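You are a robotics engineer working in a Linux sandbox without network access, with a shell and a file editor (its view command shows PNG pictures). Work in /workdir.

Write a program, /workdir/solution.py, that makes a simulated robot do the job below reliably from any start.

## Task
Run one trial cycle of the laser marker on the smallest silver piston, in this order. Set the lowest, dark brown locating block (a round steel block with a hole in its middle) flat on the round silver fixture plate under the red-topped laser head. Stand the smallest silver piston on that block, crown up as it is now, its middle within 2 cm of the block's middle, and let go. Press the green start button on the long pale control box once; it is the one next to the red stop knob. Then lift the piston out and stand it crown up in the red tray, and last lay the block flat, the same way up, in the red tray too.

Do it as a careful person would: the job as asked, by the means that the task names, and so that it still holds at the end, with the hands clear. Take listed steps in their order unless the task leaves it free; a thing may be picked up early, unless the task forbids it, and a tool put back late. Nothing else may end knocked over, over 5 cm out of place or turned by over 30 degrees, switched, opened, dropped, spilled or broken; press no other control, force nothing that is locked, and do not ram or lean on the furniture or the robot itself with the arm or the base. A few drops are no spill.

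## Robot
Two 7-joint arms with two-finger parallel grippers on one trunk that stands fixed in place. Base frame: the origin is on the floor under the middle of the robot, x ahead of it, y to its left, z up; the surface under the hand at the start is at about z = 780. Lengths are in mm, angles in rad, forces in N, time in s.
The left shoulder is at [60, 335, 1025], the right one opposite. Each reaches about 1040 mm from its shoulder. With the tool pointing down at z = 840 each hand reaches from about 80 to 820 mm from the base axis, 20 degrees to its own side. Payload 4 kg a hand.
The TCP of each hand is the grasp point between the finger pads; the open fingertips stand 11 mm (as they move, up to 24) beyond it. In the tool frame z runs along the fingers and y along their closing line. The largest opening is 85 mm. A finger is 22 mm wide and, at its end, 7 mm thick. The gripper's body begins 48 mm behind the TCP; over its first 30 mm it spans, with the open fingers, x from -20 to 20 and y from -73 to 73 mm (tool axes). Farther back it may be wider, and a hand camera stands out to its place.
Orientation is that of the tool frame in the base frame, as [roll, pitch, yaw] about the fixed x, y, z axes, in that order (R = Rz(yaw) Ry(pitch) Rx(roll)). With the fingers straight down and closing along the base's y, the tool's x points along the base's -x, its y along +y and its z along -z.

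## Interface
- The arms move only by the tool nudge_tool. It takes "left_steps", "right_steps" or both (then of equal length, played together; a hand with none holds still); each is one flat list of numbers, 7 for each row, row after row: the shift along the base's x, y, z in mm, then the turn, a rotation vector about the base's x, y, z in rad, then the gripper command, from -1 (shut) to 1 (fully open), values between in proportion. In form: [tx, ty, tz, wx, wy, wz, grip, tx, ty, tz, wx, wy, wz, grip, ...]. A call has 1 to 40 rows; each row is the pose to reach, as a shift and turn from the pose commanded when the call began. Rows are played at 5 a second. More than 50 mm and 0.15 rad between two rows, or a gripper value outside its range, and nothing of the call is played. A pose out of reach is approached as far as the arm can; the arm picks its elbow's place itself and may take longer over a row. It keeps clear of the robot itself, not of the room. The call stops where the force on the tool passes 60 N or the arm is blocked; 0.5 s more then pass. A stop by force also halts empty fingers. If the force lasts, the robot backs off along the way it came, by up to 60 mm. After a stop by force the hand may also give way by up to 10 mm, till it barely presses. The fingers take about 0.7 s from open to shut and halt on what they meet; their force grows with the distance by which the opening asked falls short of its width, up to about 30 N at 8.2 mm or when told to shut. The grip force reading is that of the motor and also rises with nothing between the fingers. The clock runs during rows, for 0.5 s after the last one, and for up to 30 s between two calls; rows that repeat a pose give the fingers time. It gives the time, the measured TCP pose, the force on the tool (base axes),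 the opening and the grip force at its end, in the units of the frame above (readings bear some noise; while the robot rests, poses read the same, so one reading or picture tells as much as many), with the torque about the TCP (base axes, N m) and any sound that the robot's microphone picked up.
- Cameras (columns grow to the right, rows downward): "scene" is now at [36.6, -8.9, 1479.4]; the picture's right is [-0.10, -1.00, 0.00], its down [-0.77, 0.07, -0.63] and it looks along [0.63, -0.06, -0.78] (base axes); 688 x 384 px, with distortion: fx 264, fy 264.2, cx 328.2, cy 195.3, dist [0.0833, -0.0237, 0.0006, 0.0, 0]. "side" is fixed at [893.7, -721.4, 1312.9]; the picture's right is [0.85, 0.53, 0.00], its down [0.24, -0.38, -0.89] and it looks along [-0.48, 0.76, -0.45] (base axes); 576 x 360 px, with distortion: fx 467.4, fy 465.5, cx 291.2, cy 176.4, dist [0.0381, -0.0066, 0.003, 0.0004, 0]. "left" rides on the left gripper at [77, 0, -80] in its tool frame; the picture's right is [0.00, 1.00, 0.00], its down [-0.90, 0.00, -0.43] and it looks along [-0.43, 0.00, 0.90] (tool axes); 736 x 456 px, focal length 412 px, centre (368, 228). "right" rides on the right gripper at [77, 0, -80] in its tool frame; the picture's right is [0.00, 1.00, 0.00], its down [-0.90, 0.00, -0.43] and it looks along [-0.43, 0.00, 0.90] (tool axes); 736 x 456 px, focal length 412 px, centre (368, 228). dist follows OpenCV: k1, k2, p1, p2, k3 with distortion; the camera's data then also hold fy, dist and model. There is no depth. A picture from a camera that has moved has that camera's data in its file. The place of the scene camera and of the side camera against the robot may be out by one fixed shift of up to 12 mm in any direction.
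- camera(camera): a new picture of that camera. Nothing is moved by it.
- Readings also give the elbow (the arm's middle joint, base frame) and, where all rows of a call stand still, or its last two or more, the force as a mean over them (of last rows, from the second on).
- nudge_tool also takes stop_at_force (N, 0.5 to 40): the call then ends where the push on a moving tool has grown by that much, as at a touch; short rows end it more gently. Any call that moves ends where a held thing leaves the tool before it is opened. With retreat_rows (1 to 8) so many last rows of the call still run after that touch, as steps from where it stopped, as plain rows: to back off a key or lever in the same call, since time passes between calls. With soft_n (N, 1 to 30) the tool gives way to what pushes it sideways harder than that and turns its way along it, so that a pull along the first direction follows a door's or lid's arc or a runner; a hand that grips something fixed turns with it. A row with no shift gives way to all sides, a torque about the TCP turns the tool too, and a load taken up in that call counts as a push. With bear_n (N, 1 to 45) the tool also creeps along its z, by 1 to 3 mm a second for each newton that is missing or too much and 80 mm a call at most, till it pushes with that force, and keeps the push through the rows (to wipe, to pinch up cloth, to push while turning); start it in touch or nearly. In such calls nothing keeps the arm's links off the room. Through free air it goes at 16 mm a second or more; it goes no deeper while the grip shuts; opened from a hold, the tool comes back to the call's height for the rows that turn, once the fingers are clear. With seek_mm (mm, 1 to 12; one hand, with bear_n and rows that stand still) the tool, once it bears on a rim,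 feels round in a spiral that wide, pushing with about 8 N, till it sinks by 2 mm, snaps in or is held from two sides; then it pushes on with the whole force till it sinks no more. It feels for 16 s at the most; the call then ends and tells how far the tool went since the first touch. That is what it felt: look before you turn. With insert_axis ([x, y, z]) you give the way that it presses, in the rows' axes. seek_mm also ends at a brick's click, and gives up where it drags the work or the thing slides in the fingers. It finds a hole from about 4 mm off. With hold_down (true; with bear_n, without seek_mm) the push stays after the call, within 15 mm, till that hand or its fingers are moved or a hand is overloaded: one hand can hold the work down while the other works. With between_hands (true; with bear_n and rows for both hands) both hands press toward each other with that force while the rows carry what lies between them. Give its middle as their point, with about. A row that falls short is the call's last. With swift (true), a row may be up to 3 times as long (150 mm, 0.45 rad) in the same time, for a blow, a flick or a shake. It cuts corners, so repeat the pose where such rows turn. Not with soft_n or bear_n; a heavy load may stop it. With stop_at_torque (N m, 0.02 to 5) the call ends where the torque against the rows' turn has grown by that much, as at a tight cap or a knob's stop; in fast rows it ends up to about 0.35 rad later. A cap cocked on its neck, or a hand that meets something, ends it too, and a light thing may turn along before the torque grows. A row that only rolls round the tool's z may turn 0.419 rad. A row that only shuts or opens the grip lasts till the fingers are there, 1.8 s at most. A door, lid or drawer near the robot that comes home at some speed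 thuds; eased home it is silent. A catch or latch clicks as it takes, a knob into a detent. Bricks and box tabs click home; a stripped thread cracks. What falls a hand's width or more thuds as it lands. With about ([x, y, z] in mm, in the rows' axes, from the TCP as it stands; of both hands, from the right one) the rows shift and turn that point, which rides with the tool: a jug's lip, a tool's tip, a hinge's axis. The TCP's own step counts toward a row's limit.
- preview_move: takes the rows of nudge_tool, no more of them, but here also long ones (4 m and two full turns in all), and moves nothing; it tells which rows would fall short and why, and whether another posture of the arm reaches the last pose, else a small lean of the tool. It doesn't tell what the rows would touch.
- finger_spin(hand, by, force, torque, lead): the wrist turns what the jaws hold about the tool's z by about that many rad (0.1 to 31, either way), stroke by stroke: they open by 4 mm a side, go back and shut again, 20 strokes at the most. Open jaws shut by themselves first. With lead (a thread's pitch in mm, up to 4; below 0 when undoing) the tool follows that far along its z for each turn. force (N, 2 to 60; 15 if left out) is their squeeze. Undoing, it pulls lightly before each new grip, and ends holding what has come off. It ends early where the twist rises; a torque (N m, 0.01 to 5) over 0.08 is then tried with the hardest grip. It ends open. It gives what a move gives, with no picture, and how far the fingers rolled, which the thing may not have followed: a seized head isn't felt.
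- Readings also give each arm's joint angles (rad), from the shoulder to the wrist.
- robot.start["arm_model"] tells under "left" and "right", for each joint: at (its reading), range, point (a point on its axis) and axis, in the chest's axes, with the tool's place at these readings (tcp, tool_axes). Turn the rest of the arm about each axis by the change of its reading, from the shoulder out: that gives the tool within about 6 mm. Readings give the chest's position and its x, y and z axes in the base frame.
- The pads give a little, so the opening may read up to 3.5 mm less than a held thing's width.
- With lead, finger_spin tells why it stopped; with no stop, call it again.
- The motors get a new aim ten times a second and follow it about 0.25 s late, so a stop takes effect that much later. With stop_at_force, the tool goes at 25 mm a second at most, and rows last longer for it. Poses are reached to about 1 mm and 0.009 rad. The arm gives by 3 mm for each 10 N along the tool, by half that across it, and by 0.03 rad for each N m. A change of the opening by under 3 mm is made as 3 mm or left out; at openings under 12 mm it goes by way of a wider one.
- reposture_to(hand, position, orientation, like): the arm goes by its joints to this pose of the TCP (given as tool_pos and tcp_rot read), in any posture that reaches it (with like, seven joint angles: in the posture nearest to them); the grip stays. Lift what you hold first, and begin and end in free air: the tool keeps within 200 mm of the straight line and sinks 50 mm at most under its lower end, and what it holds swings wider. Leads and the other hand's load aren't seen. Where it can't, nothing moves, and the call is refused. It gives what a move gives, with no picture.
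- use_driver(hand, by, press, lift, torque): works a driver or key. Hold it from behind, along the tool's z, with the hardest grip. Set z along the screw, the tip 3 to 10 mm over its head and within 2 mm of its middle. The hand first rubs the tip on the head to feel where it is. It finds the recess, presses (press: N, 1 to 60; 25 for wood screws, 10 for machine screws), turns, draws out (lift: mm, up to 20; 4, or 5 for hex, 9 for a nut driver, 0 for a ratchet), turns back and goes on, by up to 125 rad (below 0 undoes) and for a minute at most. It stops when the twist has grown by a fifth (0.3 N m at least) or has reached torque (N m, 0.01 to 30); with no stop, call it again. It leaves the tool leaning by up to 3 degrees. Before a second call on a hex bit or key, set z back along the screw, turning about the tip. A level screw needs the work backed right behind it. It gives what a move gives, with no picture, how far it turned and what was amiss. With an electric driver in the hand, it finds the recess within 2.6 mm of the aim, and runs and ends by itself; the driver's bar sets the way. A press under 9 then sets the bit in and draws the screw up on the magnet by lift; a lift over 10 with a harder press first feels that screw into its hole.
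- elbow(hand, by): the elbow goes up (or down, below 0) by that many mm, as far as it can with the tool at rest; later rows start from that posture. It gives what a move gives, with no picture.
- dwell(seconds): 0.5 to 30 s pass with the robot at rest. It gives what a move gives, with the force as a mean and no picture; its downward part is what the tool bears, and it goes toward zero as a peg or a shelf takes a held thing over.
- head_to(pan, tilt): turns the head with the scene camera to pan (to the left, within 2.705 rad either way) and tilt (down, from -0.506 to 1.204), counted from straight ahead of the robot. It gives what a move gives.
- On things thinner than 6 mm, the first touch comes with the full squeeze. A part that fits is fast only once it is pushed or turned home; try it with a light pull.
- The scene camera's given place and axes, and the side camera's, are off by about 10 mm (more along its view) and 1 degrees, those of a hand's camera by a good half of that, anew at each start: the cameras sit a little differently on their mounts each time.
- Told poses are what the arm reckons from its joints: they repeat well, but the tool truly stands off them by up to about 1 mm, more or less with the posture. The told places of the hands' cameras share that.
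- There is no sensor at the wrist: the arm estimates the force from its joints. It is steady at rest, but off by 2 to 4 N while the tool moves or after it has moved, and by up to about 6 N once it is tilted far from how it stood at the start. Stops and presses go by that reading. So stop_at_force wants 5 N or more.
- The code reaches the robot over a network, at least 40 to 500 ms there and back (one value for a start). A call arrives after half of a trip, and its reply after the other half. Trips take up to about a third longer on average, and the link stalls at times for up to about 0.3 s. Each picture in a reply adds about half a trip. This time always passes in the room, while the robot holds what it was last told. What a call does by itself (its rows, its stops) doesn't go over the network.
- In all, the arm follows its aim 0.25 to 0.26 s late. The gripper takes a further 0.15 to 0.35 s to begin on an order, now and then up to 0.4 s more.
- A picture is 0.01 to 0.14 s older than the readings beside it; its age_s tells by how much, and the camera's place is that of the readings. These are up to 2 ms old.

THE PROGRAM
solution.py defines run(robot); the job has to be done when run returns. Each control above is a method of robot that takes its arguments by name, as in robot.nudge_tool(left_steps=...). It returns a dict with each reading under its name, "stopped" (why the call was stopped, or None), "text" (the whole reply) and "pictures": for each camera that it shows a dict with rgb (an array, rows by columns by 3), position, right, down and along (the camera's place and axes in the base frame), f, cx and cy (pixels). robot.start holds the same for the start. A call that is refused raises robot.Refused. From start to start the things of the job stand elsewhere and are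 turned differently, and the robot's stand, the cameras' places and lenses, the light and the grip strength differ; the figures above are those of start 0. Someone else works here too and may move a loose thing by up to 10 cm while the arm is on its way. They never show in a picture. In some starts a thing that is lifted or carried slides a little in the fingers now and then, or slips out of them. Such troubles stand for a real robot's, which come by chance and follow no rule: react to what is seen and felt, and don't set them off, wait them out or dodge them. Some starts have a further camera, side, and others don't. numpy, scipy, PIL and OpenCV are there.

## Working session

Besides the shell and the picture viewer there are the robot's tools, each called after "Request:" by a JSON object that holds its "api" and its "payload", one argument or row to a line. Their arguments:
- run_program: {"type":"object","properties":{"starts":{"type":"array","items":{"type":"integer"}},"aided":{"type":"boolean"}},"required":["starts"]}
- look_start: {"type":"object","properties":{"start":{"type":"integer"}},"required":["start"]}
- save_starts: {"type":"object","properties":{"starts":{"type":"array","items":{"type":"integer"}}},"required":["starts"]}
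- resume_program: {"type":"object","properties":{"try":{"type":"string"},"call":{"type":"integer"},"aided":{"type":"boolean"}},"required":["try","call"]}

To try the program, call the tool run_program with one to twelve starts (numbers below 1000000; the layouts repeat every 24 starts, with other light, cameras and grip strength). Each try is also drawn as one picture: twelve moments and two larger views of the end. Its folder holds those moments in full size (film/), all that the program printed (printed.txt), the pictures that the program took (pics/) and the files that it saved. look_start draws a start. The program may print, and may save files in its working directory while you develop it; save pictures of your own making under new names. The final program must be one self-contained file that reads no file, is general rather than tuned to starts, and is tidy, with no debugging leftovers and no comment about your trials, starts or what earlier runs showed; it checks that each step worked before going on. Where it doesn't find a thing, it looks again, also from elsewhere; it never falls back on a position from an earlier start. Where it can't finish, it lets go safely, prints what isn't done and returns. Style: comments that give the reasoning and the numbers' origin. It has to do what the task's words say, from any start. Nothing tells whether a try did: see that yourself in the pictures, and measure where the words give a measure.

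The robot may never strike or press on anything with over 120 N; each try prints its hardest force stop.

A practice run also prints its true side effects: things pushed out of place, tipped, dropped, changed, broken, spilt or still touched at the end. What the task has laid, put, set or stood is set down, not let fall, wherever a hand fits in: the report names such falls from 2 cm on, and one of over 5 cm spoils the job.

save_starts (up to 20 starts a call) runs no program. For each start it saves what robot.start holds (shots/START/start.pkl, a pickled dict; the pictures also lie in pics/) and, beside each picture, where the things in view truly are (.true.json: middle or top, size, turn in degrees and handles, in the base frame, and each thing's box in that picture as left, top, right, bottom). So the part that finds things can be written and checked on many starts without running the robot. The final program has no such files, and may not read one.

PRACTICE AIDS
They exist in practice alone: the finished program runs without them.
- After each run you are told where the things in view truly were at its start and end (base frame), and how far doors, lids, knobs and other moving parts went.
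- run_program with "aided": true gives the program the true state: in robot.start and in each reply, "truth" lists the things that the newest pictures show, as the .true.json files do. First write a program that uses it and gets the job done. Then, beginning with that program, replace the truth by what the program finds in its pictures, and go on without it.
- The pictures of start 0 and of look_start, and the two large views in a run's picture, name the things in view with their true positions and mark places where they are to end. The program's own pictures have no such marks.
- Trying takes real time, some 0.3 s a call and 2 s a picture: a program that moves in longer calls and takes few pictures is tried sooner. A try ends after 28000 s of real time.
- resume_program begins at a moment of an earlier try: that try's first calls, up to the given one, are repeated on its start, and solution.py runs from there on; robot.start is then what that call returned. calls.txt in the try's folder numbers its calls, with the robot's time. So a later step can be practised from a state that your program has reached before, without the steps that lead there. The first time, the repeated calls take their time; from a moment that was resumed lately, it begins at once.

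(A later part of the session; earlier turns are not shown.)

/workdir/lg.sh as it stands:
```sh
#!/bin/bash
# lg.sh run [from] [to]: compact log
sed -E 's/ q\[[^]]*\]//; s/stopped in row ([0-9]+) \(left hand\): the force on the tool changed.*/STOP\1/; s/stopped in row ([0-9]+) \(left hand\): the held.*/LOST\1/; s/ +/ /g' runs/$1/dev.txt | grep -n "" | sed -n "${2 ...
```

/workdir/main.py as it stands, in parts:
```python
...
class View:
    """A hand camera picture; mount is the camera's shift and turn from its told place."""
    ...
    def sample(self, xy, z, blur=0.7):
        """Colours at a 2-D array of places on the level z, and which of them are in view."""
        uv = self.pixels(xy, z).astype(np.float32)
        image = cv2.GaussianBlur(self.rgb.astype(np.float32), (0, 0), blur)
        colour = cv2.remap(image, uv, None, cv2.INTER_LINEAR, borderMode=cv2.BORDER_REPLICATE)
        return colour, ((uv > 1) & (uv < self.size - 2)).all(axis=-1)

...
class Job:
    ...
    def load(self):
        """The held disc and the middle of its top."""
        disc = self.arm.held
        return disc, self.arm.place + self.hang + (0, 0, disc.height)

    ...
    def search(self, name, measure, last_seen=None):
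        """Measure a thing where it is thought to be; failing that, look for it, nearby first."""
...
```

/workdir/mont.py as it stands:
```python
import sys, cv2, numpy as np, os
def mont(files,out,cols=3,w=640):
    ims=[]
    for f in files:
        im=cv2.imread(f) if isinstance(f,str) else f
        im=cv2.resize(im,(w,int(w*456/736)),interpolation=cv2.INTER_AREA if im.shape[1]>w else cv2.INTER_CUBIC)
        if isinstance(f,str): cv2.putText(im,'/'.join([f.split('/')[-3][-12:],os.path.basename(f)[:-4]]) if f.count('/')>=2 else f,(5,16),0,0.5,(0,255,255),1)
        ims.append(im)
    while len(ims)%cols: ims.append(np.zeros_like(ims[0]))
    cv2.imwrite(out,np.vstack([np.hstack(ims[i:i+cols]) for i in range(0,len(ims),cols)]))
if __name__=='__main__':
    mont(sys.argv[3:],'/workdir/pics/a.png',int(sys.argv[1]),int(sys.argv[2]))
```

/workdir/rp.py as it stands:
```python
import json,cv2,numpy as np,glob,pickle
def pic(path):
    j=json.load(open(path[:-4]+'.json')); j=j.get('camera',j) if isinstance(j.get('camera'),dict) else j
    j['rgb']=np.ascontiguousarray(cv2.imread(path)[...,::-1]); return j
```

View /workdir/pics/a.png

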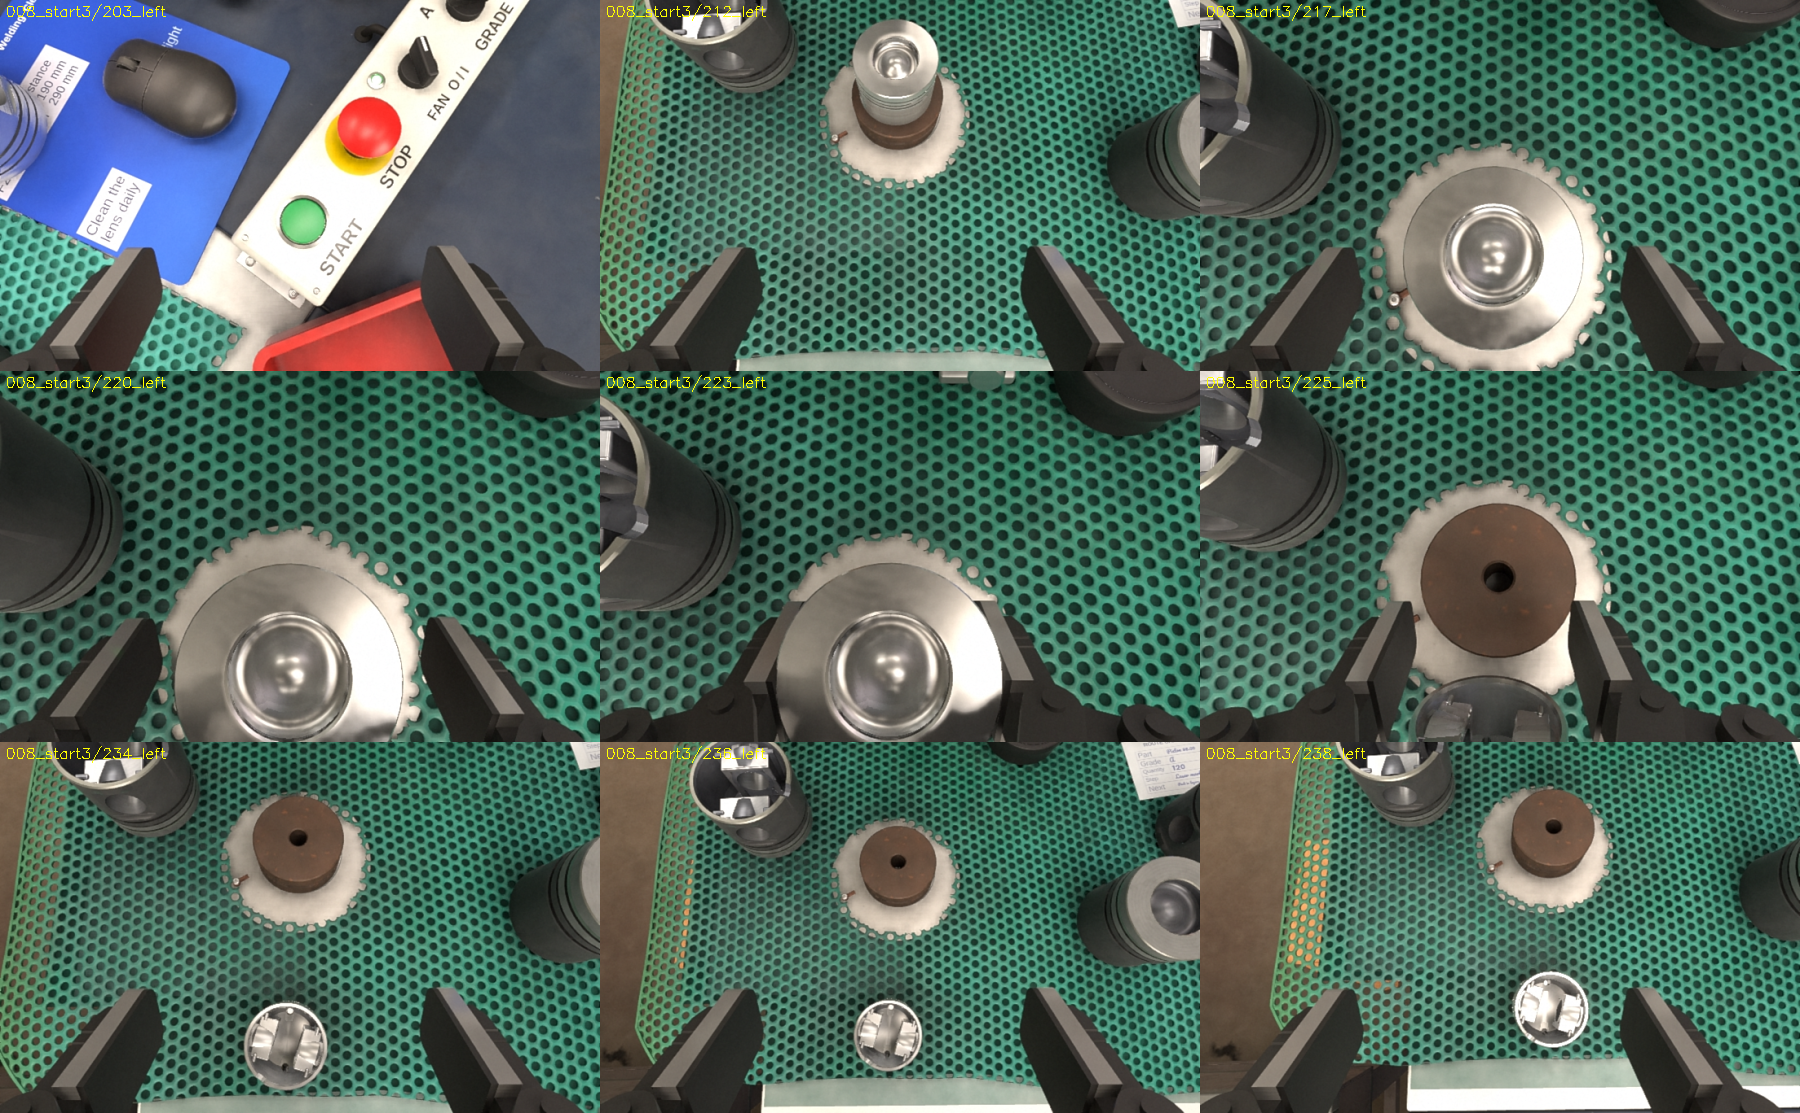

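```bash
cd /workdir && for s in 3 24 25 26; do grep -E "fit_mount|^find \['(fixture|block)|^set_down" runs/008_start$s/dev.txt | cut -c1-140; echo; done; grep "fit_mount" runs/006_start3/dev.txt; python -c "
import pickle;m=pickle.load(open('mounts.pkl','rb'));print(m.keys() if hasattr(m,'keys') else m)"; ./lg.sh 008_start3 1 75 | grep -E "spot \[.V., '(fixture|block).*-> \[|play|find"
```

```text
find ['fixture plate']  -> [740.5, 262.0, 808.8] 
find ['block']  -> [303.4, 148.5, 818.2] 
fit_mount   -> [[2.35, 2.7, 5.0, -0.0, 0.0, 0.0], 0.46] 
find ['fixture plate']  -> [737.5, 258.9, 801.2] 
find ['block']  -> [300.7, 151.3, 812.6] 
set_down [[737.5, 258.9, 787.0]]  -> True 
find ['block']  -> [739.2, 258.5, 823.1] 
set_down [[467.5, 258.9, 780.0]]  -> True 
set_down [[739.2, 258.5, 823.1]]  -> True 

find ['fixture plate']  -> [785.7, 299.5, 800.1] 
find ['block']  -> [344.9, 176.8, 808.8] 
fit_mount   -> [[-1.72, 0.34, -2.74, 0.0, -0.01, -0.0], 0.72] 
find ['fixture plate']  -> [788.0, 306.5, 801.4] 
find ['block']  -> [348.9, 177.7, 811.6] 
set_down [[788.0, 306.5, 787.0]]  -> True 
find ['block']  -> [788.6, 305.8, 822.6] 
set_down [[788.6, 305.8, 822.6]]  -> True 
set_down [[368.5, -244.2, 784.0], 66.2]  -> True 
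find ['block']  -> [789.7, 305.8, 823.3] 
set_down [[458.3, -252.3, 784.0], 82.0]  -> True 
find ['block']  -> [459.6, -253.6, 815.2] 

find ['fixture plate']  -> [732.3, 358.7, 804.1] 
find ['block']  -> [262.6, 176.8, 808.8] 
fit_mount   -> [[4.2, -0.6, -3.22, 0.01, -0.0, -0.0], 0.52] 
find ['fixture plate']  -> [739.1, 356.4, 792.5] 
find ['block']  -> [258.8, 176.9, 812.7] 
set_down [[739.1, 356.4, 787.0]]  -> True 
find ['block']  -> [740.6, 356.8, 821.8] 
set_down [[740.6, 356.8, 821.8]]  -> True 
set_down [[283.2, -147.6, 784.0], 66.2]  -> True 
find ['block']  -> [740.4, 356.8, 822.4] 
find ['block']  -> [469.0, 254.3, 813.9] 
set_down [[269.7, -58.3, 784.0], 82.0]  -> True 
find ['block']  -> [269.3, -57.8, 816.6] 

find ['fixture plate']  -> [738.0, 297.3, 801.2] 
find ['block']  -> [254.1, 207.7, 811.6] 
fit_mount   -> [[-10.78, 0.43, -0.7, -0.0, -0.0, -0.01], 0.71] 
find ['fixture plate']  -> [736.4, 308.7, 803.3] 
find ['block']  -> [264.1, 203.3, 812.0] 
set_down [[736.4, 308.7, 787.0]]  -> True 
find ['block']  -> [736.8, 309.7, 821.2] 
set_down [[736.8, 309.7, 821.2]]  -> True 
set_down [[299.7, -194.7, 784.0], 66.2]  -> True 
find ['block']  -> [737.0, 309.7, 821.1] 
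set_down [[350.4, -120.6, 784.0], 82.0]  -> True 
find ['block']  -> [350.2, -122.0, 815.6] 

fit_mount   -> [[2.47, 3.34, 5.05, 0.0, 0.0, -0.0], 0.43] 
dict_keys(['004_start0', '004_start21', '005_start1', '005_start10', '005_start11', '005_start12', '005_start2', '005_start3', '005_start4', '005_start5', '005_start6', '005_start7', '005_start8', '005_start9'])
2:play -> True @[520.3, 310.3, 990.7] h-0.40 t14.8 w85.2 F[0.4, 1.7, 0.5] 
6:spot ['V', 'fixture plate', 787.0] -> [744.9, 260.6, 797.2] 
10:play -> True @[585.8, 309.0, 990.0] h-0.00 t21.8 w85.2 F[-0.9, -1.2, 1.1] 
16:play -> True @[398.7, 470.6, 1010.3] h-1.50 t29.4 w85.2 F[0.7, 1.6, -0.3] 
22:play -> True @[410.0, 270.1, 1009.2] h-1.59 t33.8 w85.2 F[0.0, 2.1, -0.2] 
24:spot ['V', 'block', 814.0] -> [303.3, 147.4, 817.7] 
28:play -> True @[410.5, 59.1, 1019.7] h-1.51 t38.0 w85.2 F[0.4, 1.7, -1.5] 
33:play -> True @[420.3, -129.5, 1030.8] h-1.30 t42.0 w85.2 F[1.4, 1.7, -1.5] 
37:play -> True @[615.4, 261.5, 965.2] h0.00 t47.4 w85.2 F[-0.5, 0.4, 1.8] 
39:spot ['V', 'fixture plate', 787.0] -> [740.5, 262.0, 808.8] 
40:find ['fixture plate'] -> [740.5, 262.0, 808.8] 
41:play -> True @[308.2, 176.6, 939.5] h-1.76 t51.5 w85.2 F[0.5, 2.0, -1.7] 
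43:spot ['V', 'block', 814.0] -> [303.4, 148.5, 818.2] 
44:find ['block'] -> [303.4, 148.5, 818.2] 
45:play -> True @[366.7, 205.2, 939.9] h-1.62 t52.9 w85.2 F[-1.7, 1.1, -1.6] 
47:spot ['V', 'block', 814.0] -> [303.1, 147.7, 816.9] 
48:play -> True @[304.7, 167.8, 895.2] h-1.67 t54.3 w85.2 F[-0.5, 1.5, -1.5] 
50:spot ['V', 'block', 814.0] -> [303.6, 148.8, 818.8] 
51:play -> True @[321.6, 157.8, 894.2] h-2.71 t57.1 w85.2 F[-1.5, 2.6, -1.5] 
53:spot ['V', 'block', 814.0] -> [299.8, 147.3, 818.8] 
54:play -> True @[332.0, 229.0, 941.2] h-2.70 t58.5 w85.2 F[-1.1, 1.3, -2.0] 
56:spot ['V', 'block', 814.0] -> [299.8, 146.1, 818.5] 
57:play -> True @[340.2, 164.5, 989.3] h-2.70 t59.9 w85.2 F[-0.4, 0.2, -2.7] 
59:spot ['V', 'block', 814.0] -> [299.8, 146.7, 815.8] 
61:play -> True @[442.1, 170.2, 939.9] h-2.28 t61.6 w85.2 F[0.0, 2.9, -1.5] 
64:find ['piston'] -> [418.9, 146.2, 827.8] 
65:play -> True @[360.6, -186.8, 980.3] h-1.04 t65.2 w85.2 F[1.2, 0.3, -1.9] 
68:play -> True @[611.0, 261.5, 965.4] h-0.00 t69.5 w85.2 F[0.0, 0.2, -0.3] 
70:spot ['V', 'fixture plate', 787.0] -> [737.5, 258.9, 801.2] 
71:find ['fixture plate'] -> [737.5, 258.9, 801.2] 
73:play -> True @[308.0, 177.9, 939.9] h-1.76 t73.7 w85.2 F[0.6, 1.7, -1.8] 
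75:spot ['V', 'block', 814.0] -> [300.7, 151.3, 812.6] 
```

```bash
cd /workdir && cat > t2.py <<'E'
from main import *
from rp import pic
import glob,re
from mont import mont
ims=[]
for s,F in ((3,(741,256)),(24,(791,306)),(25,(741,356)),(26,(741,306))):
    L=open(f'runs/008_start{s}/dev.txt').read().split('\n')
    i=[k for k,l in enumerate(L) if l.startswith("find ['fixture")][-1]
    n=int(re.search(r'pic(\d+)',L[i-2]).group(1))
    m=eval([l for l in L if l.startswith('fit_mount')][0].split('->')[1])[0]
    fs=sorted(glob.glob(f'runs/008_start{s}/pics/*_left.png'))
    fs=[f for f in fs if not f.endswith('000_left.png')]
    calls=[l for l in open(f'runs/008_start{s}/calls.txt') if 'camera' in l]
    k=int(calls[n-1].split()[0].strip(':.'))
    f=[f for f in fs if int(f.split('/')[-1][:3])==k]
    print(s,n,k,f)
    if not f: continue
    v=View(pic(f[0]),np.array(m))
    g=np.dstack(np.meshgrid(np.arange(-110,110,.3),np.arange(-68,68,.3)))[...,::-1]*-1+F
    c=v.sample(g,787)[0]
    c=np.clip((c-c.mean())*2+128,0,255).astype(np.uint8)[...,::-1].copy()
    cv2.circle(c,(367,227),int(37.3/.3),(0,0,255),1)
    ims.append(c)
mont(ims,'pics/a.png',2,700)
E
python t2.py; head -5 runs/008_start3/calls.txt; ls runs/008_start3/pics | head -8
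```

```text
3 16 34 []
24 16 34 []
25 16 34 []
26 16 34 []
1 4.1 s nudge_tool
2 13.1 s reposture_to
3 14.8 s nudge_tool
4 14.9 s camera
5 21.8 s nudge_tool
000_left.json
000_left.png
000_right.json
000_right.png
000_scene.json
000_scene.png
000_side.json
000_side.pngTraceback (most recent call last):
  File "/workdir/t2.py", line 24, in <module>
    mont(ims,'pics/a.png',2,700)
    ~~~~^^^^^^^^^^^^^^^^^^^^^^^^
  File "/workdir/mont.py", line 10, in mont
    cv2.imwrite(out,np.vstack([np.hstack(ims[i:i+cols]) for i in range(0,len(ims),cols)]))
                    ~~~~~~~~~^^^^^^^^^^^^^^^^^^^^^^^^^^^^^^^^^^^^^^^^^^^^^^^^^^^^^^^^^^^^
    return _nx.concatenate(arrs, 0, dtype=dtype, casting=casting)
           ~~~~~~~~~~~~~~~^^^^^^^^^^^^^^^^^^^^^^^^^^^^^^^^^^^^^^^
ValueError: need at least one array to concatenate
```

```bash
cd /workdir && ls runs/008_start24/pics/ | grep png | tr '\n' ' '; grep camera runs/008_start24/calls.txt | awk '{printf "%s ",$1}'; echo; cat runs/008_start24/pics/$(ls runs/008_start24/pics | grep left.json | sed -n 5p)
```

```text
000_left.png 000_right.png 000_scene.png 000_side.png 005_left.png 008_left.png 011_left.png 013_left.png 016_left.png 018_left.png 021_left.png 023_left.png 026_left.png 028_left.png 031_left.png 033_left.png 035_left.png 038_left.png 040_left.png 043_left.png 045_left.png 048_left.png 051_left.png 055_left.png 057_left.png 060_left.png 062_left.png 065_left.png 070_left.png 078_left.png 080_left.png 083_left.png 086_left.png 090_left.png 092_left.png 094_left.png 096_left.png 099_left.png 101_left.png 105_left.png 113_left.png 116_left.png 126_left.png 130_left.png 133_left.png 137_left.png 139_left.png 141_left.png 143_left.png 146_left.png 148_left.png 150_left.png 154_left.png 161_left.png 163_left.png 166_left.png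 170_left.png 173_left.png 177_left.png 179_left.png 181_left.png 183_left.png 186_left.png 190_left.png 197_left.png 199_left.png 201_left.png 4 6 8 10 12 14 16 18 20 22 24 26 28 30 32 34 36 38 41 44 46 48 50 52 56 63 65 67 70 73 75 77 79 81 83 87 94 96 104 108 111 114 116 118 120 122 124 126 130 136 138 140 144 147 150 152 154 156 158 162 168 170 172 
{"position": [410.1, 254.0, 1119.7], "right": [-0.9996, 0.0259, 0.0078], "down": [0.0242, 0.9835, -0.1793], "along": [-0.0124, -0.1791, -0.9837], "f": 412.5, "cx": 368.0, "cy": 228.0, "age_s": 0.024}
```

```bash
cd /workdir && sed -i 's/^    f=\[f for f in fs if.*/    f=[fs[n-1]]/' t2.py && python t2.py; grep -c "^look" runs/008_start24/dev.txt
```

```text
3 16 34 ['runs/008_start3/pics/042_left.png']
24 16 34 ['runs/008_start24/pics/043_left.png']
25 16 34 ['runs/008_start25/pics/047_left.png']
26 16 34 ['runs/008_start26/pics/045_left.png']
63
```

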